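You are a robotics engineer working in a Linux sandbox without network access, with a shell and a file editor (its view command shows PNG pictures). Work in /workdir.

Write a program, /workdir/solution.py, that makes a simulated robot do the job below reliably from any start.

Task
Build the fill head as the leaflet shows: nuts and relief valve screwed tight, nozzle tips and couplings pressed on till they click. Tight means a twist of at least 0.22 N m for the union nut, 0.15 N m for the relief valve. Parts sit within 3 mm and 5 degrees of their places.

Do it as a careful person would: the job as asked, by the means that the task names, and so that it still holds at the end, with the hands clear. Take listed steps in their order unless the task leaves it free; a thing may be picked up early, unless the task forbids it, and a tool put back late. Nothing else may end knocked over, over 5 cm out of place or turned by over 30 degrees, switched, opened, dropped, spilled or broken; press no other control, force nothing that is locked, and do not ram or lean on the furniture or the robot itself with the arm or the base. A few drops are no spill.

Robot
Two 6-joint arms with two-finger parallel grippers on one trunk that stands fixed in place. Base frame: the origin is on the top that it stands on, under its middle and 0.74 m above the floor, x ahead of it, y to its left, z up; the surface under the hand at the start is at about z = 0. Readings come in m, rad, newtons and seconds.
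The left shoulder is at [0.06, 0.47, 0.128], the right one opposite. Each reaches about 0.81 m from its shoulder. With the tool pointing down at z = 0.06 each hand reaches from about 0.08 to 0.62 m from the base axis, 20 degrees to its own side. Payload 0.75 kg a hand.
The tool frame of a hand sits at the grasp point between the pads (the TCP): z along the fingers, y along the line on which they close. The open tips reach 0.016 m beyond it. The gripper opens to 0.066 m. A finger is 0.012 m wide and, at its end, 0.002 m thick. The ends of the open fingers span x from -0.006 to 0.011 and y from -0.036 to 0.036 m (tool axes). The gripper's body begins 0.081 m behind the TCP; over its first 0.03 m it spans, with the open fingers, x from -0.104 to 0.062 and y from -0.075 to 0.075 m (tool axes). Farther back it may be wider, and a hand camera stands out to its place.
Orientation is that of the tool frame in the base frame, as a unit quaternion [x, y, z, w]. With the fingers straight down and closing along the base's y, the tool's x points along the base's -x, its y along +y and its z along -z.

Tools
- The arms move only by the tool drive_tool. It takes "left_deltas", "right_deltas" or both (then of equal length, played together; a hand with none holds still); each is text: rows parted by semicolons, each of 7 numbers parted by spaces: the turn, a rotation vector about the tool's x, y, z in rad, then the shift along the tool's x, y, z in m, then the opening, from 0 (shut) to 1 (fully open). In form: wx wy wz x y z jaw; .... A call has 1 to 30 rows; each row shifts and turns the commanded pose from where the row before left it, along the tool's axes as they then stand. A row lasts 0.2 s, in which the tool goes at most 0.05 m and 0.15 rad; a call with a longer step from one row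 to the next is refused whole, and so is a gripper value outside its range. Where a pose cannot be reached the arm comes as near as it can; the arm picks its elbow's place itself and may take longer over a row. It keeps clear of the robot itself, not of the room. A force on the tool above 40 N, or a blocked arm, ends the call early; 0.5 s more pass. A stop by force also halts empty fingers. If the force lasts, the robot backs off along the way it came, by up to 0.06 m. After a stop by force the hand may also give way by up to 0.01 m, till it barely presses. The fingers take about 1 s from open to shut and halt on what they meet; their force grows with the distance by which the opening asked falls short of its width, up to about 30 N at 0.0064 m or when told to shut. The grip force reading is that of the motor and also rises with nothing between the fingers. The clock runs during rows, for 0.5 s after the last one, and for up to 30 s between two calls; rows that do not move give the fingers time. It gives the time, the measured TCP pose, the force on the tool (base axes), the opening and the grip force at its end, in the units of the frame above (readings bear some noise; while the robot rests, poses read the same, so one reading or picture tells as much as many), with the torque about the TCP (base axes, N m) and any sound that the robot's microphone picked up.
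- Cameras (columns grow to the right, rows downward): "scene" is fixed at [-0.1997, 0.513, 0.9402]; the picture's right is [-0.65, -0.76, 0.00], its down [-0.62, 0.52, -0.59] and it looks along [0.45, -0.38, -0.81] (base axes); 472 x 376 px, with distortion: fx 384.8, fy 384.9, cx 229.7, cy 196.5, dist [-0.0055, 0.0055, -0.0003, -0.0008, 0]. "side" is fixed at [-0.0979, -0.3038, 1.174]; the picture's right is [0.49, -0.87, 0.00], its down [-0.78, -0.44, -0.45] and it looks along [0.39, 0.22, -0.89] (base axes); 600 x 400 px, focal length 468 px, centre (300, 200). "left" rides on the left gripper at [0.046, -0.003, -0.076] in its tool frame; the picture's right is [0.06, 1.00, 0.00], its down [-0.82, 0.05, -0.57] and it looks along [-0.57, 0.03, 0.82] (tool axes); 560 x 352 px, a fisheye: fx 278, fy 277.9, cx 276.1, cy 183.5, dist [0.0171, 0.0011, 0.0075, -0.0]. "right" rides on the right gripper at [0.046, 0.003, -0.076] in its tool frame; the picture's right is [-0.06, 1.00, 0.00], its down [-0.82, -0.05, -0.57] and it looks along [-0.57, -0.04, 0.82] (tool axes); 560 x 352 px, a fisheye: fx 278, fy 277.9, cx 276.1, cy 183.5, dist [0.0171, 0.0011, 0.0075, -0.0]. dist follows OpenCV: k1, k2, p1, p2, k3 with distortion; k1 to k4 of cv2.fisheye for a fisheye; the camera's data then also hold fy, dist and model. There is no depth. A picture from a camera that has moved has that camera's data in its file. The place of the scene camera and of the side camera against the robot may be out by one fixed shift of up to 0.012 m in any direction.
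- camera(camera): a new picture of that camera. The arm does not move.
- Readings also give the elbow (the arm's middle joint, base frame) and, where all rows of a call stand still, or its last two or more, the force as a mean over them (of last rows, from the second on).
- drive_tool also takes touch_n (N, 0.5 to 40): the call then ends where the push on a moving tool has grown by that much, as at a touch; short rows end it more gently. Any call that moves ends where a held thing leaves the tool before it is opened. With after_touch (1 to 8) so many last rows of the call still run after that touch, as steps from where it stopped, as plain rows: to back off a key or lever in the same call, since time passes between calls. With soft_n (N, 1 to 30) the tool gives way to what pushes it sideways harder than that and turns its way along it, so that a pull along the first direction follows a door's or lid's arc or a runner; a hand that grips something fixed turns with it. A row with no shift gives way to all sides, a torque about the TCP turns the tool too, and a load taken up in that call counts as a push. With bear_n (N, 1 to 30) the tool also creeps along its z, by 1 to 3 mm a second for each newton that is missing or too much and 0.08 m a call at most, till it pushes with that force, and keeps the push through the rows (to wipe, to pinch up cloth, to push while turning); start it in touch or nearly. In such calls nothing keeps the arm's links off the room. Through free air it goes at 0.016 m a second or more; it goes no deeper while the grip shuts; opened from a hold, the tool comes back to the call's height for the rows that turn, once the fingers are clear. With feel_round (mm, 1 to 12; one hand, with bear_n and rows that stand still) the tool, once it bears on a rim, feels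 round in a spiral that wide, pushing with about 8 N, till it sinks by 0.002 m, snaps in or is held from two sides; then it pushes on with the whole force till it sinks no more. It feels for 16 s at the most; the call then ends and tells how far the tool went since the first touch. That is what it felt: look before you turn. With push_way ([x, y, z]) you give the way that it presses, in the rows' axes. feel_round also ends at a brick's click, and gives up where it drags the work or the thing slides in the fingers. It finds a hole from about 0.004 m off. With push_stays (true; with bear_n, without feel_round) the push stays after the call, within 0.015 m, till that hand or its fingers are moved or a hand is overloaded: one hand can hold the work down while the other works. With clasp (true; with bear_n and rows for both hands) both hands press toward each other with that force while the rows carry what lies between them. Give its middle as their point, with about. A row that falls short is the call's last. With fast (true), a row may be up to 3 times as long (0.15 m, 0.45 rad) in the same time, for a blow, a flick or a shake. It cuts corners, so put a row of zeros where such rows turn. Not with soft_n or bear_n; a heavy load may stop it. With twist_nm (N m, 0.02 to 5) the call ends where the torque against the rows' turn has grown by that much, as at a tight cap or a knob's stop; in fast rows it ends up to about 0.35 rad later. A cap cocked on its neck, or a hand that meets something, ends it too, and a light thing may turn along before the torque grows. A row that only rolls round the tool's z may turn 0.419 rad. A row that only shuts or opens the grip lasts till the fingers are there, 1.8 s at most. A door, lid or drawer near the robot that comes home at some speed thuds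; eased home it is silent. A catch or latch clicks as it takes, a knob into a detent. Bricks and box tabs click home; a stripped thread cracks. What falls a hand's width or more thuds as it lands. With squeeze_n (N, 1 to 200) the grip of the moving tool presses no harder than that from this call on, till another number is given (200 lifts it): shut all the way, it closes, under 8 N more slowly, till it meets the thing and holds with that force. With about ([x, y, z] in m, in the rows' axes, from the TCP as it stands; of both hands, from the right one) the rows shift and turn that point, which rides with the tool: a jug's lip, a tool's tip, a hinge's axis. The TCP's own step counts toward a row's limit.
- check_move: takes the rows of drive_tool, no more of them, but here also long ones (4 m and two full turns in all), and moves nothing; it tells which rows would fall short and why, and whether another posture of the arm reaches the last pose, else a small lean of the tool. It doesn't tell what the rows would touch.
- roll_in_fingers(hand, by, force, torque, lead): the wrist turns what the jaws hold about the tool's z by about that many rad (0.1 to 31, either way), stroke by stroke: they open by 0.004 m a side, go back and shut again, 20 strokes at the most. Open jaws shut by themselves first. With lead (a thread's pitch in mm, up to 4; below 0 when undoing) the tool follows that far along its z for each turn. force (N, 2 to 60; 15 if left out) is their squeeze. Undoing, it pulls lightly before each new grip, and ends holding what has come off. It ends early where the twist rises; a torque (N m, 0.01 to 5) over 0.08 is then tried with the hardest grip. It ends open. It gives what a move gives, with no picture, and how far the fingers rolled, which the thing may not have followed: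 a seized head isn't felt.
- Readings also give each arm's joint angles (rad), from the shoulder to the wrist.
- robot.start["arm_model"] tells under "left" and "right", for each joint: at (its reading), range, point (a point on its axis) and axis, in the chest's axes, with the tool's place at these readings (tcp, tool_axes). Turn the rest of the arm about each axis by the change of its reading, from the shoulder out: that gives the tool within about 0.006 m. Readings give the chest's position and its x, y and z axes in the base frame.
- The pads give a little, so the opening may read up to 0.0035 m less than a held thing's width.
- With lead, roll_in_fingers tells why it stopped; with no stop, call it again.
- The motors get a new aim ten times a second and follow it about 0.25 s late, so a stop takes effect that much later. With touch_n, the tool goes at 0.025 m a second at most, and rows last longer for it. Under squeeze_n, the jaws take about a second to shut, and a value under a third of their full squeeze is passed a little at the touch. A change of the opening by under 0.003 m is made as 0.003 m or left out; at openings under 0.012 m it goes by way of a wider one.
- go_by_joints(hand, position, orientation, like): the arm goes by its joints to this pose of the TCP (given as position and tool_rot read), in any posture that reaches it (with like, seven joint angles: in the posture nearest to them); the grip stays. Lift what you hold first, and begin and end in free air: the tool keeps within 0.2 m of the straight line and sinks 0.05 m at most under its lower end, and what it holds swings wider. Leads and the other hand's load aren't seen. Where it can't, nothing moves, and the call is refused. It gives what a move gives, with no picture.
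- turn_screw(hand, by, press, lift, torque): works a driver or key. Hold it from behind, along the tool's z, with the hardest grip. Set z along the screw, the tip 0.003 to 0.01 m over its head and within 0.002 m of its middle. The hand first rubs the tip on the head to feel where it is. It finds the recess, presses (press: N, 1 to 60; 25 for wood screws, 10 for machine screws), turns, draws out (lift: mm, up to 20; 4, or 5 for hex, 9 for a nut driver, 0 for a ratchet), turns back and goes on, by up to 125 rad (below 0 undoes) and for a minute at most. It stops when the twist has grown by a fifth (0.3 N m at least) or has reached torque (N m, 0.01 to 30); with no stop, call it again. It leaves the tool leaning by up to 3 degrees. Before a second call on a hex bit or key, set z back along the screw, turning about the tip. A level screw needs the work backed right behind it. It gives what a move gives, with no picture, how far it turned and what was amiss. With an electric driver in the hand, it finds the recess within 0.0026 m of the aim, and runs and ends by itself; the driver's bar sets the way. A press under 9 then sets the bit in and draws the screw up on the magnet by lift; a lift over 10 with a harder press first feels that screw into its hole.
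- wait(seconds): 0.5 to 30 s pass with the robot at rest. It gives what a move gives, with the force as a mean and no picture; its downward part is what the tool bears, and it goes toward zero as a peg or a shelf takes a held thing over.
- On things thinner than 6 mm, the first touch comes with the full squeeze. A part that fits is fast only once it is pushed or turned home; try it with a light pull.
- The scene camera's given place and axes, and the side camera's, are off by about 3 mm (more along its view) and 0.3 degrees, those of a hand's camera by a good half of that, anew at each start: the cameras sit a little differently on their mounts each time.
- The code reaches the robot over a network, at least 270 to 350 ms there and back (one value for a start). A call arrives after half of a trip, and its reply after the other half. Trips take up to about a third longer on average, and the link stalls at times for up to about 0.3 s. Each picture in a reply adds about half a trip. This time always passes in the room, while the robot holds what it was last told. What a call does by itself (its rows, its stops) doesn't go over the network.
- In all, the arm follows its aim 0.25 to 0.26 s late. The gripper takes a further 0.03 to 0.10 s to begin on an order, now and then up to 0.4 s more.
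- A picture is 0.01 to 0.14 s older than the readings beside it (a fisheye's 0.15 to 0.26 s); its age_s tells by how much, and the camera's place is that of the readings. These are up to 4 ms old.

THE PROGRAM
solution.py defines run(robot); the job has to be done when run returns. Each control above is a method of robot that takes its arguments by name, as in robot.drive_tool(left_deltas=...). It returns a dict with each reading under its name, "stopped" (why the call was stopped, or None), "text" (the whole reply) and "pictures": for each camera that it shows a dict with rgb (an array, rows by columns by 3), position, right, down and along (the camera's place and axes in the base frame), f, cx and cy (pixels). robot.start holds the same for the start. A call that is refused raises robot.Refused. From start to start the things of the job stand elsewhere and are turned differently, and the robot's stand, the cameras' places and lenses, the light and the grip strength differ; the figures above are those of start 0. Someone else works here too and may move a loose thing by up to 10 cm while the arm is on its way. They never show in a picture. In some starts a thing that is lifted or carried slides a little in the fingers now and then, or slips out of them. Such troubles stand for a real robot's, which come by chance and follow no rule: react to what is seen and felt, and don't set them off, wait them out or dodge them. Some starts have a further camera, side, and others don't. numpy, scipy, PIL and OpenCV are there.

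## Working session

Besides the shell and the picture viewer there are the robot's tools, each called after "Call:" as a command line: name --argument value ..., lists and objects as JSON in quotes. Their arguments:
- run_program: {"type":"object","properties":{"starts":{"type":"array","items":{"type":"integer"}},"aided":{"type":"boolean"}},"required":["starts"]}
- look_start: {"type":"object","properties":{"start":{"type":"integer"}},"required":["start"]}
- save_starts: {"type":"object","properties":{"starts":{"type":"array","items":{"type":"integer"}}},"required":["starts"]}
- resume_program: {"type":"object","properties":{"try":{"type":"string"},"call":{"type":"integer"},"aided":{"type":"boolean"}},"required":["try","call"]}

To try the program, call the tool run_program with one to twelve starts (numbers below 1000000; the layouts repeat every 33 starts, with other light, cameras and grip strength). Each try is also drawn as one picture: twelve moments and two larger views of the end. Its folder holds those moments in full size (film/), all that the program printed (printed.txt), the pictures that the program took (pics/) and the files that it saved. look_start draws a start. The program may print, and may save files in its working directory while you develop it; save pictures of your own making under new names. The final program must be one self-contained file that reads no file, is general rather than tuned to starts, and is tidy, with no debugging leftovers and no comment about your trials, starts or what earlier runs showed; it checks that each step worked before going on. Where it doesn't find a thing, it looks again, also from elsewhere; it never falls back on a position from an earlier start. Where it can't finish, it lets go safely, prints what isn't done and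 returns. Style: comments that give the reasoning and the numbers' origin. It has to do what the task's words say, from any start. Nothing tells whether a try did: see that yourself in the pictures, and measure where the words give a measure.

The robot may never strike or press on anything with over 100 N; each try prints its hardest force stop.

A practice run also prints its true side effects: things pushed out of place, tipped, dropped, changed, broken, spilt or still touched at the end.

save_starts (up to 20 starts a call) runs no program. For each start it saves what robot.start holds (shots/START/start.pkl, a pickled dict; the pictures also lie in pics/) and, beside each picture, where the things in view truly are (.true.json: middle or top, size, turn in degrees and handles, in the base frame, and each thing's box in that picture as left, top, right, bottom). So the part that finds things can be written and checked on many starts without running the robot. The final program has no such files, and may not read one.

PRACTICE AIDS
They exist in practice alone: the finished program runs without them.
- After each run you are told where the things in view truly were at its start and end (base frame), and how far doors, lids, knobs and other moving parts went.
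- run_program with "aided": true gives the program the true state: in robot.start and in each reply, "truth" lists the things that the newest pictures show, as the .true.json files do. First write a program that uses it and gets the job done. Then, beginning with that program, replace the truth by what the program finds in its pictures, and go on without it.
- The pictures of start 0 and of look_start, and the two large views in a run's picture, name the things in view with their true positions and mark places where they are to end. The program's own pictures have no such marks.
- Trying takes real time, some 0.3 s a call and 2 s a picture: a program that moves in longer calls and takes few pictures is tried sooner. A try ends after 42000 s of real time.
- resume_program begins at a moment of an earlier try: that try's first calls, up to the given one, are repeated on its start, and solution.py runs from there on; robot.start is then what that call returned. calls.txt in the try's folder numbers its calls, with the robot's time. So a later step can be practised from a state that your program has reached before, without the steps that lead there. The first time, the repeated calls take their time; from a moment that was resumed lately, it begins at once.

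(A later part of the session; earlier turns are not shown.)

```bash
cd /workdir && cat src/35_plan.py src/40_arm.py src/45_space.py
```

```text
# --------------------------------------------------------------------------
# Finding things: the pictures are laid over each other in a plan of the table.
# --------------------------------------------------------------------------

class Plan:
    """The table from above, at the height of the parts' middles, averaged over the views."""

    STEP, HEIGHT = 2 * MM, 14 * MM

    def __init__(self, views, known, low=(-0.08, -0.74), high=(0.72, 0.64)):
        self.low = np.array(low)
        x, y = np.meshgrid(*(np.arange(a, b, self.STEP) for a, b in zip(low, high)), indexing="ij")
        self.points = np.stack([x, y, 0 * x + self.HEIGHT], -1)
        total = np.zeros(x.shape + (5,))
        for view in views:
            hidden = view.cover([piece for body in known for piece in body.pieces()])
            uv = view.pixels(self.points)
            # Views from straight above have the least parallax.
            weight = unit(view.pose[:3, 3] - self.points)[..., 2] ** 6 * view.shows(uv, view.free > hidden)
            layers = np.dstack([view.rgb, view.foreign(), np.ones(hidden.shape)]).astype(np.float32)
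            total += weight[..., None] * np.dstack([sample(layers[..., :4], uv), np.ones(x.shape)])
        self.seen = total[..., 4] > 0.03
        mean = total / (total[..., 4:] + 1e-6)
        self.rgb, foreign = mean[..., :3], mean[..., 3]
        # Glare pales the table; what is not table stands out from that.
        glare = cv2.medianBlur(np.uint8(255 * np.minimum(foreign, 0.6) * self.seen), 51) / 255
        self.taken = self.seen & (foreign > 0.55 + 0.4 * glare)

    def blobs(self, least):
        """The masks of the things in the plan, less their parts that are narrower than least."""
        holes, _ = label(~self.taken)
        solid = self.taken | (np.bincount(holes.ravel())[holes] * self.STEP ** 2 < 900 * MM ** 2)
        disc = cv2.getStructuringElement(cv2.MORPH_ELLIPSE, (round(least / self.STEP) | 1,) * 2)
        labels, count = label(cv2.morphologyEx(np.uint8(solid), cv2.MORPH_OPEN, disc, borderValue=0))
        return [blob for k in range(count) if (blob := labels == k + 1).sum() * self.STEP ** 2 > 130 * MM ** 2]

    def strike(self, pose, length, width):
        """Leave a rectangle out of the further search."""
        inside = (abs(apply(invert(pose), self.points)[..., :2]) < np.array([length, width]) / 2 + self.STEP).all(-1)
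        self.seen[inside] = self.taken[inside] = False

    def rectangle(self, blob):
        """The pose (x along its length) and the sides of the least rectangle round a blob."""
        corners = cv2.boxPoints(cv2.minAreaRect(np.float32(self.points[blob][:, :2])))
        short, long = sorted(corners[[1, 3]] - corners[0], key=norm)
        return frame(rot_z(heading(long)), np.r_[corners.mean(0), 0]), norm(long), norm(short)

    def hue(self, blob):
        """The name of a blob's colour, and its brightness against the table round it."""
        table = np.median(self.rgb[binary_dilation(blob, iterations=12) & self.seen & ~self.taken], 0)
        colour = np.median(self.rgb[binary_erosion(blob)], 0)
        red, _, blue = np.log((colour + 8) / (colour[1] + 8)) - np.log((table + 8) / (table[1] + 8)) - [0.23, 0, 0.13]
        name = "blue" if blue - red > 0.45 else "grey" if red - blue < 0.45 else "brass" if red < -0.55 * blue else "orange"
        return name, colour.sum() / table.sum()

    def apart(self, blob):
        """Whether bare table is seen round most of a blob."""
        ring = binary_dilation(np.pad(blob, 4), iterations=4) & ~binary_dilation(np.pad(blob, 4))
        return np.pad(self.seen & ~self.taken, 4)[ring].mean() > 0.4

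    def guesses(self, blob, kind):
        """The resting poses of this kind of part, with how well each one's outline matches the blob."""
        points = self.points[blob][:, :2]
        centre = points.mean(0)
        cells = tuple(np.clip(np.round((points - centre) / self.STEP).astype(int) + 40, 0, 80).T)
        for rest in kind.rests:
            for yaw in np.arange(0, 6.28, np.pi / 12) if np.sin(rest) > 0.1 else [0]:
                template, offset = silhouette(kind, rest, yaw)
                shared = template[cells].sum()
                yield shared / (template.sum() + len(points) - shared), kind.resting(rest, yaw, centre - offset)


@lru_cache(None)
def silhouette(kind, rest, yaw):
    """A part from above in the plan's cells, centred, and its centre's offset from the part's middle."""
    def draw(middle):
        fine = np.zeros((324, 324), np.float32)
        for piece in Body(kind, kind.resting(rest, yaw, middle)).pieces():
            cv2.fillConvexPoly(fine, cv2.convexHull(np.int32(np.round(piece[:, 1::-1] * 4 / Plan.STEP + 161.5))), 1)
        return fine
    offset = (np.argwhere(draw(np.zeros(2))).mean(0) - 161.5) * Plan.STEP / 4
    return cv2.resize(draw(-offset), (81, 81), interpolation=cv2.INTER_AREA), offset


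def resting_spread(pose, middle, shift, yaw, height=0.7 * MM, lean=0.01):
    """The spread of a thing's pose on the table, for twists in its own axes."""
    carry = carry_over(invert(pose) @ frame(at=middle))
    return carry @ spread(lean, lean, yaw, shift, shift, height) @ carry.T


def refine(body, middle, edges_from, views, others, shift, yaw):
    """Fit a body on the table in one view after the other. Gives the share of its edges found."""
    matched = samples = 0
    for view in views:
        near = [b for b in others if b is not body and b.distance(middle[None])[0] < 0.12]
        fit = Fit(view, invert(view.pose) @ body.pose, resting_spread(body.pose, middle, shift, yaw),
                  unhidden(edges_from, body.pose, near))
        if fit.matched >= 10:
            matched, samples = matched + fit.quality * fit.matched / fit.share, samples + fit.matched / fit.share
            if fit.share > 0.5:
                body.pose, shift, yaw = view.pose @ fit.pose, min(shift, 1.5 * MM), min(yaw, 0.06)
    return matched / (samples + 5)


def best_views(views, point, count):
    """The views that show this point from nearest and most steeply, the best one last."""
    def worth(view):
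        sight = view.pose[:3, 3] - point
        ring = circle_edge(point, 20 * MM, ANY, 8)[:, :3]
        return view.shows(view.pixels(ring)).mean() ** 3 * unit(sight)[2] ** 2 / norm(sight)
    return sorted(views, key=worth)[-count:]


def clarity(body, views, others, shift=2.5 * MM):
    """How clearly, from 0 to 1, the views show a part or the rack about where it is thought to be."""
    if body.shape is RACK:
        middle = body.pose[:3, 3]
        return refine(body, middle, lambda eye: block_edges(RACK, eye), best_views(views, middle, 3), others, shift, 0.03)
    return refine(body, body.middle(), body.shape.edges, best_views(views, body.middle(), 2), others, shift, 0.15)


def identify(plan, blob, kinds, views, others):
    """The parts of these kinds, in resting poses, that a blob may be; each with its clarity."""
    hue, shade = plan.hue(blob)
    guesses = sorted(((match, kind, pose) for kind in kinds if kind.hue == hue for match, pose in plan.guesses(blob, kind)),
                     key=lambda guess: -guess[0])
    parts = []
    for match, kind, pose in guesses:
        if match < max(0.4, guesses[0][0] - 0.15) or len(parts) == 5:
            break
        if not any(kind is other.shape and pose[:3, 2] @ other.pose[:3, 2] > 0.92 for other in parts):
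            parts.append(Part(kind, pose, shade=shade))
    return [(clarity(part, views, others), part) for part in parts]
# --------------------------------------------------------------------------
# The arms. Joints: waist, shoulder, elbow, forearm roll, wrist pitch, tool roll.
# --------------------------------------------------------------------------

# Link lengths from robot.start["arm_model"].
UPPER_ARM, FOREARM, HAND = np.array([0.05955, 0, 0.3]), 0.3, 0.1997
# Inside the joints' ranges, and away from the stretched elbow and the straight wrist.
LOWEST = np.array([-2.95, -1.65, 0.37, -2.85, 0.25, -2.9])
HIGHEST = np.array([2.95, 1.21, 3.0, 2.85, 2.17, 2.9])
# N m / rad, from the readings of force against the joints' deflections.
STIFFNESS = np.array([43, 265, 227, 10.4, 37, 10.4])
POINTING_DOWN = np.diag([-1.0, 1, -1])


class Trouble(Exception):
    """A step has not worked out; the text says how."""


def tool_turn(azimuth, tilt):
    """Fingers down, then raised by tilt towards the azimuth; the fisheye is then underneath."""
    return rot_z(azimuth) @ rot_y(-tilt) @ POINTING_DOWN


class Arm:
    """One arm: where its tool truly is, and how to get it to a pose in spite of friction.

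    The readings differ from the truth by degrees. A Kalman filter, fed by pictures of the
    manifold, learns the reasons: joint offsets, sag under gravity, play in the forearm, the
    base's place and the camera's mount. A last part holds only near the latest picture.
    """

    OFFSETS, SAG, PLAY, BASE, MOUNT, LOCAL = (slice(0, 6), slice(6, 10), 10, slice(11, 14),
                                              slice(14, 20), slice(20, 26))
    LOCAL_SPREAD = spread(1e-3, 1.5e-3, 2e-3, 5e-3, 4e-3, 3e-3)

    def __init__(self, robot, side):
        self.robot, self.side = robot, side
        self.sign = 1 if side == "left" else -1
        self.shoulder = np.add(robot.start["arm_model"][side]["point"][1], robot.start["chest position"])
        self.clicked = False
        self.read(robot.start)
        self.given_mount = invert(self.forward(self.q)) @ picture_pose(robot.start["pictures"][side])
        self.state = np.zeros(26)
        self.covariance = spread(0.02, 0.02, 0.025, 0.05, 0.05, 0.05, 1.5e-3, 3e-3, 0.01, 0.01, 0.01,
                                 0.008, 0.008, 0.005, *[0.003] * 3, *[0.002] * 3, *[0] * 6)
        self.covariance[self.LOCAL, self.LOCAL] = self.LOCAL_SPREAD
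        self.last_look = self.q
        self.command, self.aim, self.direction = self.q, self.q, np.zeros(6)
        self.jaw = self.jaw_sent = 1.0
        self.held = self.grip = self.style = self.table_tint = None
        # The pose from which the hand last went down to its work, and its opening there.
        self.above, self.opening = None, FULL_OPENING

    # ---- kinematics

    def links(self, q):
        """The frames of upper arm, forearm, forearm's end and tool."""
        upper = frame(rot_z(q[0]) @ rot_y(q[1]), self.shoulder)
        fore = upper @ frame(rot_y(q[2]), UPPER_ARM)
        wrist = fore @ frame(rot_z(q[3]), FOREARM * Z)
        pitch = rot_y(q[4])
        return upper, fore, wrist, wrist @ frame(pitch @ rot_z(q[5]), HAND * pitch[:, 2])

    def forward(self, q):
        return self.links(q)[3]

    def inverse(self, T):
        """The joints for a pose, with the wrist pitched down; None if it is out of reach."""
        wrist = T[:3, 3] - HAND * T[:3, 2] - self.shoulder
        upper, slant = norm(UPPER_ARM), np.arctan2(UPPER_ARM[0], UPPER_ARM[2])
        cosine = (wrist @ wrist - upper ** 2 - FOREARM ** 2) / (2 * upper * FOREARM)
        if abs(cosine) > 1:
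            return None
        bend, waist = np.arccos(cosine), heading(wrist)
        lean = np.arctan2(norm(wrist[:2]), wrist[2]) - np.arctan2(FOREARM * np.sin(bend), upper + FOREARM * cosine)
        M = (rot_z(waist) @ rot_y(lean + bend)).T @ T[:3, :3]
        return np.array([waist, lean - slant, bend + slant, np.arctan2(M[1, 2], M[0, 2]),
                         np.arccos(np.clip(M[2, 2], -1, 1)), np.arctan2(M[2, 1], -M[2, 0])])

    def gravity(self, q):
        """The torque of the arm's own weight on each joint; the masses (kg) are estimates."""
        upper, fore, wrist, tool = self.links(q)
        hand = 0.8 * (apply(tool, [-0.01, 0, -0.1]) - wrist[:3, 3])
        from_elbow = hand + 0.8 * FOREARM * fore[:3, 2] + 0.73 * 0.187 * fore[:3, 2]
        from_shoulder = from_elbow + upper[:3, :3] @ (1.53 * UPPER_ARM + 0.79 * 0.207 * Z)
        moments = np.array([from_shoulder, from_elbow, hand, hand])
        axes = np.array([upper[:3, 1], upper[:3, 1], fore[:3, 2], wrist[:3, 1]])
        return np.r_[0, 9.81 * (moments[:, 0] * axes[:, 1] - moments[:, 1] * axes[:, 0]), 0]

    # ---- the true pose

    def nearness(self, q):
        return np.exp(-norm(q - self.last_look) / 0.8)

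    def error(self, q, state, torque):
        """True joints minus read ones."""
        error = state[self.OFFSETS] + state[self.LOCAL] * self.nearness(q) + np.r_[0, state[self.SAG], 0] * torque
        error[3] += state[self.PLAY] * np.tanh(torque[3] / 0.05)
        return error

    def tool(self, q=None):
        q = self.q if q is None else q
        return shifted(self.forward(q + self.error(q, self.state, self.gravity(q))), self.state[self.BASE])

    def mount(self):
        return self.given_mount @ from_twist(self.state[self.MOUNT])

    def joints_for(self, T, exact=True):
        """The readings at which the tool truly has this pose; None outside the safe ranges.

        Plans are made without exact, and keep some of the range for later corrections.
        """
        true = self.inverse(shifted(T, -self.state[self.BASE]))
        if true is None:
            return None
        q = true - self.state[self.OFFSETS]
        for _ in range(2 if exact else 0):
            q = true - self.error(q, self.state, self.gravity(q))
        return q if np.minimum(q - LOWEST, HIGHEST - q).min() > (0 if exact else 0.05) else None

    def look(self):
        """A new picture, with the camera's pose as far as it is known."""
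        picture = self.robot.camera(camera=self.side)["pictures"][self.side]
        q = self.inverse(picture_pose(picture) @ invert(self.given_mount))
        if q is not None and abs(q - self.q).max() < 0.05:
            self.q = q
        kept = self.nearness(self.q)
        self.state[self.LOCAL] *= kept
        self.covariance[self.LOCAL] *= kept
        self.covariance[:, self.LOCAL] *= kept
        self.covariance[self.LOCAL, self.LOCAL] += (1 - 0.95 * kept ** 2) * self.LOCAL_SPREAD
        self.last_look = self.q
        return View(picture, self.tool() @ self.mount(), self.mount(), self.width, self.table_tint)

    def sensitivity(self, model):
        """How the state moves a model at this pose in the picture, as a twist in its axes."""
        torque = self.gravity(self.q)

        def camera(state):
            tool = shifted(self.forward(self.q + self.error(self.q, state, torque)), state[self.BASE])
            return tool @ self.given_mount @ from_twist(state[self.MOUNT])

        back = invert(model) @ camera(self.state)
        return np.array([to_twist(back @ invert(camera(self.state + 1e-5 * e)) @ model) / 1e-5
                         for e in np.eye(len(self.state))]).T

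    def learn(self, sensitivity, fit):
        """Take in a fit whose guess and spread came from the state by this sensitivity."""
        gain = self.covariance @ sensitivity.T @ fit.prior
        self.state = self.state + gain @ fit.twist
        self.covariance = self.covariance - gain @ (np.linalg.inv(fit.prior) - fit.covariance) @ gain.T

    def learn_mount(self, view):
        """The open fingers show where the camera sits on the hand."""
        sensitivity = np.zeros((6, len(self.state)))
        sensitivity[:, self.MOUNT] = -carry_over(view.mount)
        covariance = sensitivity @ self.covariance @ sensitivity.T + spread(*[1e-3] * 3, *[0.15 * MM] * 3)
        edges = finger_edges(self.width)
        fit = Fit(view, invert(view.mount), covariance, lambda eye: edges, view.lit)
        if fit.share < 0.7:
            return False
        self.learn(sensitivity, fit)
        view.mount, view.pose = self.mount(), self.tool() @ self.mount()
        return True

    # ---- moving

    def read(self, reply):
        self.reply = reply
        turn = Rotation.from_quat(reply[self.side + "_tool_rot"]).as_matrix()
        q = self.inverse(frame(turn, reply[self.side + "_position"]))
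        self.q = self.joint_readings(reply) if q is None else q
        self.width = reply[self.side + "_gripper_width"]
        self.clicked |= bool(re.search("heard:.*(snap|click)", reply.get("text", "")))

    def joint_signs(self):
        """The left arm counts its waist and its two rolls the other way round."""
        return np.array([-self.sign, 1, 1, -self.sign, 1, -self.sign])

    def joint_readings(self, reply):
        return np.delete(reply[self.side + "_joint angles"], 2) * self.joint_signs()

    def lag(self, q, direction):
        """Command minus reading for joints that arrive in this direction (from measured steps)."""
        torque = self.gravity(q)
        sag = np.array([0, 3, 7.5, 0, 1, 0]) + np.array([0, 2.8, 0, 8, 5, 0]) * torque
        friction = np.array([2.2, 9.5, 7.5, 2.5, 3.3, 2.8]) + np.array([0, 1.35, 0, 0, 0, 0]) * abs(torque)
        return (direction * friction - sag) * 1e-3

    def yielding(self, q, point):
        """How far (rad) the joints give when this point of the tool presses down with one newton."""
        heights = [apply(self.forward(q + 1e-5 * e), point)[2] for e in np.eye(6)]
        return (apply(self.forward(q), point)[2] - heights) / 1e-5 / STIFFNESS

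    def synchronise(self):
        """Make the robot's commanded pose a known one: rows only tell changes."""
        command = self.q + self.lag(self.q, np.zeros(6))
        T = self.forward(command)
        self.read(self.robot.go_by_joints(
            hand=self.side, position=T[:3, 3].tolist(), orientation=Rotation.from_matrix(T[:3, :3]).as_quat().tolist(),
            like=np.insert(command * self.joint_signs(), 2, 0).tolist()))
        self.command, self.aim, self.direction = command, self.q, np.zeros(6)

    def send(self, commands, step=45 * MM, pause=1, **options):
        """Drive the commanded joints through these values, a row going one step at the most."""
        poses, last = [self.forward(self.command)], self.command
        for command in commands:
            count = 1
            while True:
                part = [self.forward(last + (command - last) * (k + 1) / count) for k in range(count)]
                rows = np.array([to_twist(invert(a) @ b) for a, b in zip(poses[-1:] + part, part)])
                excess = max(norm(rows[:, :3]).max() / 0.14, norm(rows[:, 3:]).max() / step,
                             abs(command - last).max() / count / 0.2)
                if excess <= 1:
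                    break
                count = max(count + 1, int(count * excess))
            poses, last = poses + part, command
        # A row that only changes the opening lasts till the fingers are there.
        rows = [np.zeros(6)] * int(self.jaw != self.jaw_sent)
        rows += [to_twist(invert(a) @ b) for a, b in zip(poses, poses[1:])] + [np.zeros(6)] * pause
        self.jaw_sent = self.jaw
        for first in range(0, len(rows), 30):
            text = ";".join(" ".join(f"{v:.7f}" for v in (*row, self.jaw)) for row in rows[first:first + 30])
            self.read(self.robot.drive_tool(**{self.side + "_deltas": text}, **options))
            barred = "out of reach" in self.reply["text"]
            if barred or self.reply["stopped"]:
                # A stop puts the command where the tool is, but keeps most of what held the arm up.
                self.command = self.q + 0.75 * self.lag(self.q, np.zeros(6))
                self.aim, self.direction = self.q, np.zeros(6)
                self.check_load()
                if barred:
                    raise Trouble("the " + self.side + " arm would meet the robot's own body")
                return False
        self.command = last
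        self.check_load()
        return True

    def check_load(self):
        if self.held and self.width < 3 * MM:
            part, self.held = self.held, None
            part.pose, part.state = self.tool() @ self.grip, "lost"
            raise Trouble("the " + part.shape.name + " has slipped out of the fingers")

    def follow(self, path, free=True, load=0, **options):
        """Bring the readings through these joint values; load is what the joints will give by.

        False if the robot stopped the move.
        """
        commands = []
        for q in path:
            self.direction = np.where(abs(q - self.aim) > 1.2e-3, np.sign(q - self.aim), self.direction)
            self.aim = q
            commands.append(q + self.lag(q, self.direction) + load)
        if not self.send(commands, **options):
            return False
        if free:
            self.trim()
        return True

    def trim(self):
        """Book what a free move has left over as an error in the command, so the next makes up for it.

        The tool's place drifts slowly, so most of its error stays; its turn mostly scatters.
        """
        aimed, reached = self.forward(self.aim), self.forward(self.q)
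        standing = self.inverse(frame(aimed[:3, :3], reached[:3, 3]))
        if standing is not None and norm(reached[:3, 3] - aimed[:3, 3]) < 16 * MM:
            self.command = self.command + 0.7 * (standing - self.aim) + 0.25 * (self.q - standing)

    def miss(self, T, point=(0, 0, 0)):
        """How far a point that rides with the tool is from where this pose would have it."""
        return apply(T, point) - apply(self.tool(), point)

    def home_in(self, T, point=(0, 0, 0), within=0.5 * MM, tries=4):
        """Come down to the pose again until a point of the tool is that near its place, seen from above.

        Every joint backs off and arrives the way it will go on, so that friction acts alike each time.
        """
        for _ in range(tries):
            q, above = self.joints_for(T), self.joints_for(shifted(T, 3 * MM * Z))
            if q is None or above is None or norm(self.miss(T, point) * [1, 1, 0.25]) < within:
                return
            onward = np.where(abs(q - above) > 0.4e-3, np.sign(q - above), np.where(self.direction < 0, -1, 1))
            back = q - onward * np.maximum(abs(q - above), [3e-3, 6e-3, 4e-3, 3e-3, 3e-3, 3e-3])
            self.follow([back, back, q])

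    def set_jaw(self, width, **options):
        self.jaw = float(np.clip(width / FULL_OPENING, 0, 1))
        self.send([], **options)


# --------------------------------------------------------------------------
# Free space.
# --------------------------------------------------------------------------

# Behind the fingers, in tool axes: their rail, the fisheye on its bracket, a second
# camera's housing, and motor with wrist. Last the forearm, in its own axes.
HAND_BODY = [Hull(Box(*ends).corners) for ends in (
    ((-20, -77, -104), (30, 77, -79)), ((-40, -50, -125), (30, 50, -85)), ((30, -12, -110), (62, 12, -72)),
    ((-124, -24, -140), (-30, 24, -92)), ((-36, -42, -230), (42, 42, -100)))]
FOREARM_BODY = Hull(Box((-32, -40, -300), (32, 40, 30)).corners)
POLE = Turned([(60, 0), (60, 45), (40, 45), (40, 600)])
ARM_BASE, BASE_BOX = Turned([(103, 0), (103, 8), (72, 79), (42, 79), (42, 190)]), Box((-195, -52, 0), (-60, 52, 65))
# The robot keeps its hand, as read, out of this cylinder round the arm's base (probed with check_move).
KEEP_OUT = Turned([(120, 0), (120, 78)])
# The other arm, roughly: upper arm, forearm and hand, each in its own axes.
LIMBS = Box((-40, -50, 0), (90, 50, 340)), Box((-40, -50, 0), (40, 50, 300)), Box((-125, -80, -230), (65, 80, 20))


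@lru_cache(None)
def hand_hulls(width_mm):
    return [Hull(finger_corners(width_mm * MM, side)) for side in (1, -1)] + HAND_BODY


class Space:
    """Tells how near an arm comes to a set of bodies and to the table."""

    FAR = 30 * MM

    def __init__(self, bodies, floor=0.0):
        self.columns, self.floor = np.vstack([body.skin() for body in bodies]).T.copy(), floor
        self.squares = (self.columns ** 2).sum(0)

    def around(self, T, z):
        """The points within 0.2 m of a place on a frame's z axis, as columns in that frame's axes."""
        centre = T[:3, 3] + z * T[:3, 2]
        near = self.squares - 2 * centre @ self.columns < 0.2 ** 2 - centre @ centre
        return T[:3, :3].T @ (self.columns.compress(near, 1) - T[:3, 3:])

    def gap(self, arm, q, width, load=None):
        """load is a hull that rides with the tool. The fingertips may come close to the table."""
        _, _, wrist, tool = (shifted(T, arm.state[arm.BASE]) for T in arm.links(q + arm.state[arm.OFFSETS]))
        hand = hand_hulls(round(width / MM))
        hulls, points = hand + ([load] if load else []), self.around(tool, -0.08)
        heights = [(hull.corners @ tool[2, :3]).min() + tool[2, 3] - self.floor for hull in hulls]
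        gap = min(min(heights[:2]) + 5 * MM, *heights[2:], FOREARM_BODY.gap(self.around(wrist, -0.13), self.FAR))
        for hull in hulls:
            gap = hull.gap(points, gap)
        if norm((tool[:3, 3] - arm.shoulder)[:2]) < 0.27 and tool[2, 3] < 0.14:
            barred = apply(invert(arm.forward(q)), KEEP_OUT.skin + arm.shoulder * [1, 1, 0]).T.copy()
            for hull in hand:
                gap = hull.gap(barred, gap)
        return gap

    def passes(self, arm, path, width, load, margin):
        """Whether the joint path keeps the margin; near its ends, only as much as they have."""
        first, last = (self.gap(arm, q, width, load) - 2 * MM for q in (path[0], path[-1]))
        for a, b in zip(path, path[1:]):
            count = 1 + int(sweep(b - a) / 0.03)
            for q in np.linspace(a, b, count, endpoint=False)[::-1]:
                needed = min(margin, first + 5 * margin * sweep(q - path[0]), last + 5 * margin * sweep(q - path[-1]))
                if self.gap(arm, q, width, load) < needed:
                    return False
        return True

    def route(self, arm, goal, width, load=None, margin=20 * MM):
        """Joint values that lead to the goal: straight if that is free, else over the top."""
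        start, rng = arm.q, np.random.default_rng(0)
        if self.passes(arm, [start, goal], width, load, margin):
            return [goal]
        lifts = [(0.05, 0), (0.1, 0), (0.1, 0.08), (0.18, 0.03), (0.26, 0.05), (0.26, 0.18)]
        for attempt in range(120):
            up, back = lifts[attempt % len(lifts)]
            vias = [raised(arm, start, up, back), raised(arm, goal, up, back)]
            if attempt >= len(lifts):
                detour = np.mean(vias, 0) + rng.normal(0, 1, 6) * [0.3, 0.25, 0.25, 0.3, 0.3, 0.6]
                vias = [vias[0]] * rng.integers(2) + [np.clip(detour, LOWEST, HIGHEST)] + [vias[1]] * rng.integers(2)
            if self.passes(arm, [start, *vias, goal], width, load, margin * (1 - attempt / 140)):
                return [*vias, goal]
        raise Trouble("no free way for the " + arm.side + " arm")


def sweep(change):
    """About how far any point of the hand goes for this change of the joints."""
    return norm(change * [0.55, 0.55, 0.4, 0.17, 0.22, 0.13])


def raised(arm, q, up, back):
    """The posture with the wrist higher and drawn back, and the tool turned as little as may be."""
    T = arm.forward(q)
    wrist = T[:3, 3] - HAND * T[:3, 2] - arm.shoulder
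    height = min(wrist[2] + up, max(wrist[2], 0.46))
    out = np.clip(norm(wrist[:2]) - back, min(norm(wrist[:2]), 0.25), np.sqrt(0.59 ** 2 - height ** 2))
    lifted = arm.inverse(shifted(T, np.r_[unit(wrist[:2]) * out, height] - wrist))
    return q if lifted is None else np.clip(lifted, LOWEST, HIGHEST)
```

```bash
cd /workdir && cat src/50_cell.py src/55_grasps.py src/58_ways.py
```

```text
# --------------------------------------------------------------------------
# The work cell: what stands where, and looking at it.
# --------------------------------------------------------------------------

# The line of sight (tool axes) through the middle of the picture's part above the fingers.
SIGHT = unit(np.array([-0.3, 0, 0.95]))
# The tallest loose things, the tubes in their rack, stay below this.
UNSEEN_HEIGHT = 135 * MM
# A thing is there if it shows with this clarity; the bare table gives about half of it.
CLEAR = 0.3


def table_tint(view):
    """The tint of the bare table, which fills most of a picture taken from high up."""
    tint = view.tint()[(view.free > 0) & (view.rgb[..., 1] > 40)]
    tint = tint[tint[:, 1] > -0.1]
    return np.median(tint[tint[:, 0] > np.percentile(tint[:, 0], 90) - 0.1], 0)


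class Cell:
    def __init__(self, robot):
        self.robot = robot
        self.arms = [Arm(robot, "left"), Arm(robot, "right")]
        self.manifold = None
        self.plate, self.parts, self.rack, self.seats = [], [], [], leaflet_steps()
        # Until the table has been surveyed, tubes may stand anywhere and the leaflet anywhere behind.
        self.floor, self.rng = UNSEEN_HEIGHT, np.random.default_rng(0)
        self.leaflet = [Body(Box((0, -550, 0), (10, 550, 270)), frame(at=0.5 * X))]

    def bodies(self, without=()):
        stand = [Body(shape, frame(at=(arm.shoulder + arm.state[arm.BASE]) * [1, 1, 0]))
                 for arm in self.arms for shape in (ARM_BASE, BASE_BOX)]
        return [b for b in [Body(POLE, frame())] + stand + self.plate + self.rack + self.leaflet + self.parts
                if b not in without]

    def other(self, arm):
        return self.arms[arm is self.arms[0]]

    def space(self, arm, without=()):
        upper, fore, _, tool = self.other(arm).links(self.other(arm).q)
        limbs = [Body(shape, pose) for shape, pose in zip(LIMBS, (upper, fore, tool))]
        return Space(self.bodies([arm.held, *without]) + limbs, self.floor)

    def travel(self, arm, goal):
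        arm.above = None
        load = arm.held and Hull(apply(arm.grip, arm.held.shape.skin))
        path = self.space(arm).route(arm, goal, max(arm.width, arm.jaw * FULL_OPENING), load)
        if not arm.follow(path):
            raise Trouble("stopped on the way: " + arm.reply["stopped"])

    def viewpoint(self, arm, target, azimuth, tilt, distance):
        """The joints at which the hand camera has the target in the free part of its picture."""
        turn = tool_turn(azimuth, tilt)
        return arm.joints_for(frame(turn, target - turn @ (distance * SIGHT + arm.given_mount[:3, 3])), False)

    # ---- the manifold, and the arms' errors

    def find_manifold(self, view):
        """Its place in a plan of the picture: a grey rectangle of its size with table beside it."""
        step = 4 * MM
        x, y = np.meshgrid(np.arange(0.1, 0.48, step), np.arange(-0.45, 0.45, step), indexing="ij")
        uv = view.pixels(np.stack([x, y, 0 * x + PLATE_TOP], -1))
        grey = sample(view.foreign().astype(np.float32), uv) * (sample(view.rgb, uv)[..., 0] > 55)
        vote = ((2 * grey - 1) * view.shows(uv)).astype(np.float32)
        size = np.round((PLATE.high - PLATE.low)[1::-1] / step).astype(int)
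        inner, outer = (cv2.boxFilter(vote, -1, tuple(size + k), normalize=False) for k in (0, 12))
        score = (2 * inner - outer) / size.prod()
        best = np.unravel_index(score.argmax(), score.shape)
        return frame(at=(x[best], y[best], 0)) if score[best] > 0.85 else None

    def landmarks(self, arm):
        """The edges of the manifold and of the tubes that stand in it, as far as nothing hides them."""
        if arm.held:
            arm.held.pose = arm.tool() @ arm.grip
        near = [b for b in self.bodies(self.plate[:6] + self.leaflet) if norm(b.pose[:2, 3] - self.manifold[:2, 3]) < 0.3]
        sources = [unhidden(manifold_edges, self.manifold, near)]
        for seat in self.seats:
            if seat.kind is TUBE and seat.part:
                sources.append(unhidden(lambda eye, at=seat.place: moved_edges(frame(at=at), TUBE.edges(eye - at)[::2]),
                                        self.manifold, [body for body in near if body is not seat.part] + self.plate[:1]))
        return lambda eye: np.vstack([source(eye) for source in sources])

    def sight_manifold(self, arm, view=None):
        """Take a picture and correct the arm's model by where the manifold shows in it."""
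        view = view or arm.look()
        sensitivity = arm.sensitivity(self.manifold)
        covariance = sensitivity @ arm.covariance @ sensitivity.T + spread(*[3e-4] * 3, *[0.1 * MM] * 3)
        fit = Fit(view, invert(view.pose) @ self.manifold, covariance, self.landmarks(arm))
        view.fixed = fit.matched >= 25 and fit.share > 0.6 and fit.surprise() < 5
        if view.fixed:
            arm.learn(sensitivity, fit)
            view.pose, view.mount = arm.tool() @ arm.mount(), arm.mount()
        view.fit = fit
        return view

    def sight_loose(self, arm, part, shift):
        """Find a part near where it is thought to rest. Its known height also corrects the arm's model."""
        view, middle = self.sight_manifold(arm), part.middle()
        sensitivity = arm.sensitivity(part.pose)
        covariance = sensitivity @ arm.covariance @ sensitivity.T + resting_spread(part.pose, middle, shift, 0.1, 0.5 * MM)
        near = [body for body in self.bodies([part]) if body.distance(middle[None])[0] < 0.12]
        fit = Fit(view, invert(view.pose) @ part.pose, covariance, unhidden(part.shape.edges, part.pose, near))
        if fit.matched < 10 or fit.quality < CLEAR:
            part.state = "lost"
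            raise Trouble("the " + part.shape.name + " is not where it was")
        arm.learn(sensitivity, fit)
        part.pose = arm.tool() @ arm.mount() @ fit.pose

    def place_manifold(self, pose):
        self.manifold = pose
        pieces = [(PLATE, 0 * Z), (BRACKETS, 0 * Z), *((PORT, place) for place in PORT_PLACES),
                  (POST, BEER_PLACE), (STUD, STUD_PLACE), (POST, GAS_PLACE)]
        self.plate = [Body(shape, shifted(pose, place)) for shape, place in pieces]

    def calibrate(self, arm):
        """Look at the manifold from high up in postures that differ as much as they can."""
        rng, space, first = self.rng, self.space(arm), self.manifold is None
        if first:
            # The manifold is put where the first picture has it; the base's place takes up the error.
            arm.covariance[arm.BASE, arm.BASE] += spread(0.03, 0.03, 0)
        postures = []
        while len(postures) < 60:
            target = (0.3 * X if first else self.manifold[:3, 3]) + [0, rng.uniform(-0.05, 0.15) * arm.sign, PLATE_TOP]
            q = self.viewpoint(arm, target, rng.uniform(-np.pi, np.pi), rng.uniform(-0.7, 0.7), rng.uniform(0.2, 0.34))
            if q is not None and abs(q[5]) < 2.2 and abs(q[3]) < 1.3 and space.gap(arm, q, FULL_OPENING) >= space.FAR:
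                postures.append(q)
        postures.sort(key=lambda q: -(arm.forward(q) @ arm.given_mount)[2, 3] + 0.3 * arm.forward(q)[2, 2])
        done, tints, mounted = [], [], False
        while len(done) < 7:
            if len(postures) < 44:
                raise Trouble("the " + arm.side + " hand's camera doesn't make out the manifold")
            q = postures.pop(0)
            self.travel(arm, q)
            view = arm.look()
            mounted = mounted or arm.learn_mount(view)
            tints.append(table_tint(view))
            arm.table_tint = view.table_tint = np.median(tints, 0)
            if self.manifold is None and (pose := self.find_manifold(view)) is not None:
                self.place_manifold(pose)
            if self.manifold is not None and self.sight_manifold(arm, view).fixed:
                done.append(q)
                postures.sort(key=lambda p: -norm((p - np.array(done)) * [2, 1, 1, 1, 1, 0.4]).min())
        # Put the room's origin back where the robot has its own, as well as the arms so far tell.
        calibrated = [arm] if first else self.arms
        error = np.mean([each.state[each.BASE] for each in calibrated], 0) * [1, 1, 0]
        for each in calibrated:
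            each.state[each.BASE] -= error
        self.place_manifold(shifted(self.manifold, -error))

    def park(self, arm):
        q = arm.joints_for(frame(tool_turn(0.5 * arm.sign, 0), (0.3, 0.6 * arm.sign, 0.27)))
        if abs(q - arm.q).max() > 0.1:
            self.travel(arm, q)

    # ---- the loose things

    def survey_postures(self, arm, scatter):
        """High over the arm's half of the table, with the camera turned all ways."""
        stations, space = [(0.24, 0.20), (0.38, 0.16), (0.42, 0.36), (0.41, 0.56), (0.28, 0.62), (0.28, 0.40)], self.space(arm)
        for k, (x, y) in enumerate(stations):
            at = np.array([x, y * arm.sign, 0.23]) + scatter * self.rng.uniform(-1, 1, 3) * [0.05, 0.1, 0]
            for roll in np.array([-2.1, 0, 2.1])[::(-1) ** k] + scatter * self.rng.uniform(-0.7, 0.7):
                for tilt in (-0.15, 0, 0.15):
                    q = arm.joints_for(frame(tool_turn(heading(at - arm.shoulder) + roll, tilt), at))
                    if q is not None and space.gap(arm, q, FULL_OPENING) > 20 * MM:
                        yield q
                        break

    def missing(self):
        """The kinds of part of which fewer are known than the leaflet needs."""
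        return list(Counter(seat.kind for seat in self.seats) - Counter(part.shape for part in self.parts))

    def survey(self):
        """Look the table over; while parts are missing, again from other places."""
        views, self.floor = [], UNSEEN_HEIGHT
        for attempt in range(3):
            for arm in self.arms:
                arm.jaw = 1.0
                for q in self.survey_postures(arm, attempt > 0):
                    self.travel(arm, q)
                    views.append(self.sight_manifold(arm))
                self.park(arm)
            self.take_stock(views)
            if not self.missing():
                break
        self.floor = 0.0

    def take_stock(self, views):
        """Keep what is still seen in its place, and look for the rest where the table isn't bare."""
        self.rack = [rack for rack in self.rack if clarity(rack, views, self.bodies(), 1.5 * MM) > CLEAR]
        self.parts = [part for part in self.parts if part.state == "fitted"
                      or part.state == "loose" and clarity(part, views, self.bodies(), 1.5 * MM) > CLEAR]
        known = self.bodies(self.leaflet)
        plan, found = Plan(views, known), []
        # The rack is the narrowest thing that is wider than a bell.
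        for blob in plan.blobs(55 * MM):
            pose, length, width = plan.rectangle(blob)
            if 0.39 < length < 0.48 and 0.5 < pose[0, 3] < 0.8 and width > 0.08:
                turn = rot_z((heading(pose[:3, 1]) + np.pi / 2) % np.pi - np.pi / 2)
                foot = frame(turn, pose[:3, 3] - turn[:, 0] * width / 2)
                self.leaflet = [Body(LEAFLET_FOOT, foot), Body(LEAFLET, foot @ frame(rot_y(LEAFLET_LEAN)))]
                plan.strike(pose, length, width)
            elif abs(length - 0.195) < 0.02 and abs(width - 0.067) < 0.015 and plan.apart(blob):
                self.rack = [Body(RACK, pose)]
                clarity(self.rack[0], views, known, 3 * MM)
                plan.strike(pose, length, width)
        for blob in plan.blobs(6 * MM):
            if plan.rectangle(blob)[1] < 0.13 and plan.apart(blob):
                found += identify(plan, blob, self.missing(), views, known)
        for rack, place in product(self.rack, RACK_PLACES):
            tube = Part(TUBE, frame(at=apply(rack.pose, place)))
            found.append((clarity(tube, views, known + self.rack, 1 * MM), tube))
        for value, part in sorted(found, key=lambda each: -each[0]):
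            vacant = all(norm(part.middle() - other.middle()) > 15 * MM for other in self.parts)
            if value > CLEAR and vacant and part.shape in self.missing():
                self.parts.append(part)
# --------------------------------------------------------------------------
# Choosing grips. The parts are round, so a grip is given by its style and
# by the hand's spin about the part's axis.
# --------------------------------------------------------------------------

# As a rule the pads close across the part's axis at its waist, and the hand leans from that axis.
# A part that lies against something is pinched wherever there is room: askew, at any share of its length.
Style = namedtuple("Style", "lean skew share", defaults=[0, None])
STYLES = [Style(np.radians(lean)) for lean in [0, 180] + [
    side * lean for lean in (12, 25, 37, 45, 52, 62, 76, 90, 106, 120, 135, 155) for side in (1, -1)]]
PINCHES = [Style(*each) for each in product(np.radians([55, 72, 90, 108, 125]), np.arange(16) * np.pi / 8, (0.2, 0.5, 0.8))]
SPINS = np.arange(24) * np.pi / 12
# The point (tool axes) that grips: in the pads' middle, 6 mm short of their ends.
PAD = np.array([3.5, 0, 10]) * MM
# Beyond this tilt of the hand its body meets the table or the manifold.
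MOST_TILT = 1.1
# A push at a greater lean bends the wrist too much to stay straight.
MOST_PRESSING_LEAN = 0.5
# What a hand must keep from other things at a grip; it is placed to about 1.5 mm.
LEAST_GAP, EASY_GAP = 2.5 * MM, 12 * MM
# What it is worth to save setting a part down once more, against tilt (rad) and tight gaps.
LEG_COST = 3
# The room between each open finger and the part, and what it costs to have less of it.
SPARES = (5 * MM, 0), (2.5 * MM, 1.5)


@lru_cache(None)
def grip_for(kind, style):
    """A part's pose in the tool, and its width between the pads.

    At lean 0 its top points at the wrist; above 0, to the fisheye's side.
    """
    turn = rot_y(np.pi / 2 - style.lean) @ rot_z(style.skew) @ rot_y(np.pi / 2)
    if not style.share:
        return frame(turn, PAD - kind.waist * turn[:, 2]), kind.girth
    grip = frame(turn, PAD - style.share * kind.length * turn[:, 2])
    x, y, _ = (apply(grip, kind.skin) - PAD).T
    y = y[abs(x) < 12 * MM]
    return shifted(grip, -(y.max() + y.min()) / 2 * Y), np.ptp(y)


def strain(q):
    """A cost that grows near the joints' limits and the stretched elbow, where the arm is placed less well."""
    cramped = np.maximum(0.3 - np.minimum(q - LOWEST, HIGHEST - q), 0).sum()
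    return 0.3 * abs(q[3]) + 0.1 * abs(q[5]) + 4 * cramped + 2.5 * max(1.1 - q[2], 0)


Hold = namedtuple("Hold", "cost arm style grip tool width opening")
Leg = namedtuple("Leg", "cost start take goal give")


class Station:
    """A pose at which a part is taken up or set down, by a straight move of rise from above."""

    def __init__(self, planner, space, kind, pose, rise, seat=None):
        self.arms, self.failures = planner.arms, planner.failures
        self.space, self.kind, self.pose, self.rise = space, kind, pose, rise
        self.seat, self.holds = seat, {}

    def hold(self, arm, style):
        """The best way for this arm to hold the part here in this style; None if there is none."""
        if (arm, style) not in self.holds:
            self.holds[arm, style] = self.search(arm, style)
        return self.holds[arm, style]

    def search(self, arm, style):
        kind, standing = self.kind, abs(self.pose[2, 2]) > 0.99
        if style.share and standing or self.seat and self.seat.pressed and abs(style.lean) > MOST_PRESSING_LEAN:
            return None
        options, best, axis = [], None, along(self.pose[:3, 2], self.pose[:3, 3])
        grip, width = grip_for(kind, style)
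        if style.share:     # the pads hold best square to the part, near its middle
            doubt = 2 * abs(np.sin(2 * style.skew)) + 3 * abs(style.share - 0.5)
        else:               # at a lean of 0.47 the fisheye sees a part end on, and can't tell where a long one's foot is
            doubt = (kind.length / 0.09) ** 2 * np.exp(-((style.lean - 0.47) / 0.4) ** 2)
        # The fingers close along a level line: any line will do for a standing part.
        for spin in SPINS if standing else (0, np.pi):
            tool = axis @ frame(rot_z(spin)) @ invert(grip)
            tilt = np.arccos(-tool[2, 2].clip(-1, 1))
            if tilt < MOST_TILT and (q := arm.joints_for(tool, False)) is not None:
                cost = strain(q) + tilt + doubt + self.failures[kind, arm, style]
                options += [Hold(cost + extra, arm, style, grip, tool, width, width + 2 * spare)
                            for spare, extra in SPARES if width + 2 * spare < FULL_OPENING]
        for option in sorted(options, key=lambda hold: hold.cost):
            if best and option.cost > best.cost:
                break
            gap = self.gap(option)
            cost = option.cost + 3 * max(0, 1 - gap / EASY_GAP)
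            if gap > LEAST_GAP and (not best or cost < best.cost):
                best = option._replace(cost=cost)
        return best

    def gap(self, hold):
        """The least gap that the open hand keeps on its way down to a hold."""
        least = np.inf
        for height in np.linspace(0, self.rise, 2 + int(self.rise / (25 * MM))):
            q = hold.arm.joints_for(shifted(hold.tool, height * Z), False)
            least = min(least, 0 if q is None else self.space.gap(hold.arm, q, hold.opening))
            if least <= LEAST_GAP:
                break
        return least

    def link(self, other, styles=STYLES):
        """The best leg by which one arm brings the part from here to another station, or None."""
        first, second = sorted((self, other), key=lambda station: -len(station.holds))
        legs = [Leg(self.hold(*how).cost + other.hold(*how).cost, self, self.hold(*how), other, other.hold(*how))
                for how in product(self.arms, styles) if first.hold(*how) and second.hold(*how)]
        return min(legs, key=lambda leg: leg.cost, default=None)


def cheapest(ways):
    return min(ways, key=lambda way: sum(leg.cost + LEG_COST for leg in way), default=None)


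def plan_way(start, goal, stops):
    """The legs that bring a part from start to goal, set down at up to two of the stops between."""
    ways = [[leg] for leg in [start.link(goal)] if leg]
    if ways and ways[0][0].cost < LEG_COST + 2:
        return ways[0]
    if not any(start.hold(*how) for how in product(start.arms, STYLES)):
        return None
    firsts, lasts = [], []
    for stop in stops:
        last = stop.link(goal)
        first = start.link(stop) if last or len(firsts) < 12 else None
        firsts, lasts = firsts + [first] * bool(first), lasts + [last] * bool(last)
        if first and last:
            ways.append([first, last])
            if len(ways) > 8:
                break
    if not ways:
        for first, last in product(*(sorted(legs, key=lambda leg: leg.cost)[:8] for legs in (firsts, lasts))):
            if middle := first.goal.link(last.start):
                ways.append([first, middle, last])
    return cheapest(ways)
class Planner(Cell):
    RISE = 40 * MM      # over a loose part: the fingers then clear its neighbours, and it fills the picture

    def __init__(self, robot):
        super().__init__(robot)
        # How often a grip (kind, arm, lean) has come to nothing; it costs that much more.
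        self.failures = Counter()

    def seat_pose(self, seat, height=0.0):
        return shifted(self.manifold, seat.place + height * Z)

    def bare_spots(self, part):
        """Places on the table with room for a part and the fingers, spread out, the most useful first."""
        grid = np.array(list(product(np.arange(0.1, 0.5, 0.02), np.arange(-0.5, 0.5, 0.02), [10 * MM])))
        room = np.min([body.distance(grid) for body in self.bodies([part])], 0) - part.shape.length / 2
        grid, room = grid[room > 25 * MM], room[room > 25 * MM]
        # Both arms reach best in the middle, in front of the manifold.
        worth = np.minimum(room, 60 * MM) * 4 - norm(grid - 0.18 * X)
        spots = []
        for spot in grid[np.argsort(-worth)]:
            if all(norm(spot - other) > 0.05 + 0.12 * abs(spot[1]) for other in spots):
                spots.append(spot)
        return spots

    def stops(self, part, space, rests, seat=None):
        """Stations at which a part may wait: a tube in a free port, anything on the table."""
        kind = part.shape
        for other in self.seats if kind is TUBE else ():
            inside = self.seat_pose(other, 30 * MM)[None, :3, 3]
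            taken = any(each.distance(inside)[0] < 0 for each in self.parts if each.state != "held")
            if other.kind is TUBE and other is not seat and not taken:
                yield self.seat_station(other, space)
        for spot, rest in product(self.bare_spots(part), rests):
            for yaw in np.arange(12) * 5 * np.pi / 6 if rest else [0]:
                yield Station(self, space, kind, kind.resting(rest, yaw, spot), self.RISE)

    def seat_station(self, seat, space):
        height = 0 if seat.pressed else seat.rest
        return Station(self, space, seat.kind, self.seat_pose(seat, height), seat.entry - height + 15 * MM, seat)

    def way(self, part, seat):
        space = Space(self.bodies([part]))
        start = Station(self, space, part.shape, part.pose, self.RISE)
        return plan_way(start, self.seat_station(seat, space), self.stops(part, space, part.shape.rests[:2], seat))

    def clearing(self, part):
        """A leg that brings a hemmed-in part, or else one of its neighbours, into the open; with that part."""
        near = [each for each in self.parts if each.state == "loose" and norm(each.middle() - part.middle()) < 0.1]
        for each in sorted(near, key=lambda each: norm(each.middle() - part.middle())):
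            space = Space(self.bodies([each]))
            start = Station(self, space, each.shape, each.pose, self.RISE)
            stops = (stop for stop in self.stops(each, space, each.shape.rests[:2])
                     if not stop.seat and norm(stop.pose[:3, 3] - part.middle()) > 0.1)
            legs = (start.link(stop, STYLES + PINCHES) for stop in stops)
            if legs := list(islice(filter(None, legs), 4)):
                return each, min(legs, key=lambda leg: leg.cost)
        return None, None

    def next_leg(self, seat):
        """The part to take up next for this seat, and where to bring it."""
        for part in self.candidates(seat):
            if way := self.way(part, seat):
                return part, way[0]
        for blocked in self.candidates(seat):
            part, leg = self.clearing(blocked)
            if leg:
                return part, leg
        raise Trouble("there is no " + seat.kind.name + " that a hand can bring")

    def candidates(self, seat):
        """The loose parts that may go on a seat, the nearest first."""
        parts = [part for part in self.parts if part.shape is seat.kind and part.state == "loose"]
        if seat.kind is COUPLING:
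            # The grey one goes on first, and is told by being the brighter of the two.
            return [] if COUPLING in self.missing() else [max(parts, key=lambda part: part.shade)]
        return sorted(parts, key=lambda part: norm(part.middle() - self.seat_pose(seat)[:3, 3]))
```

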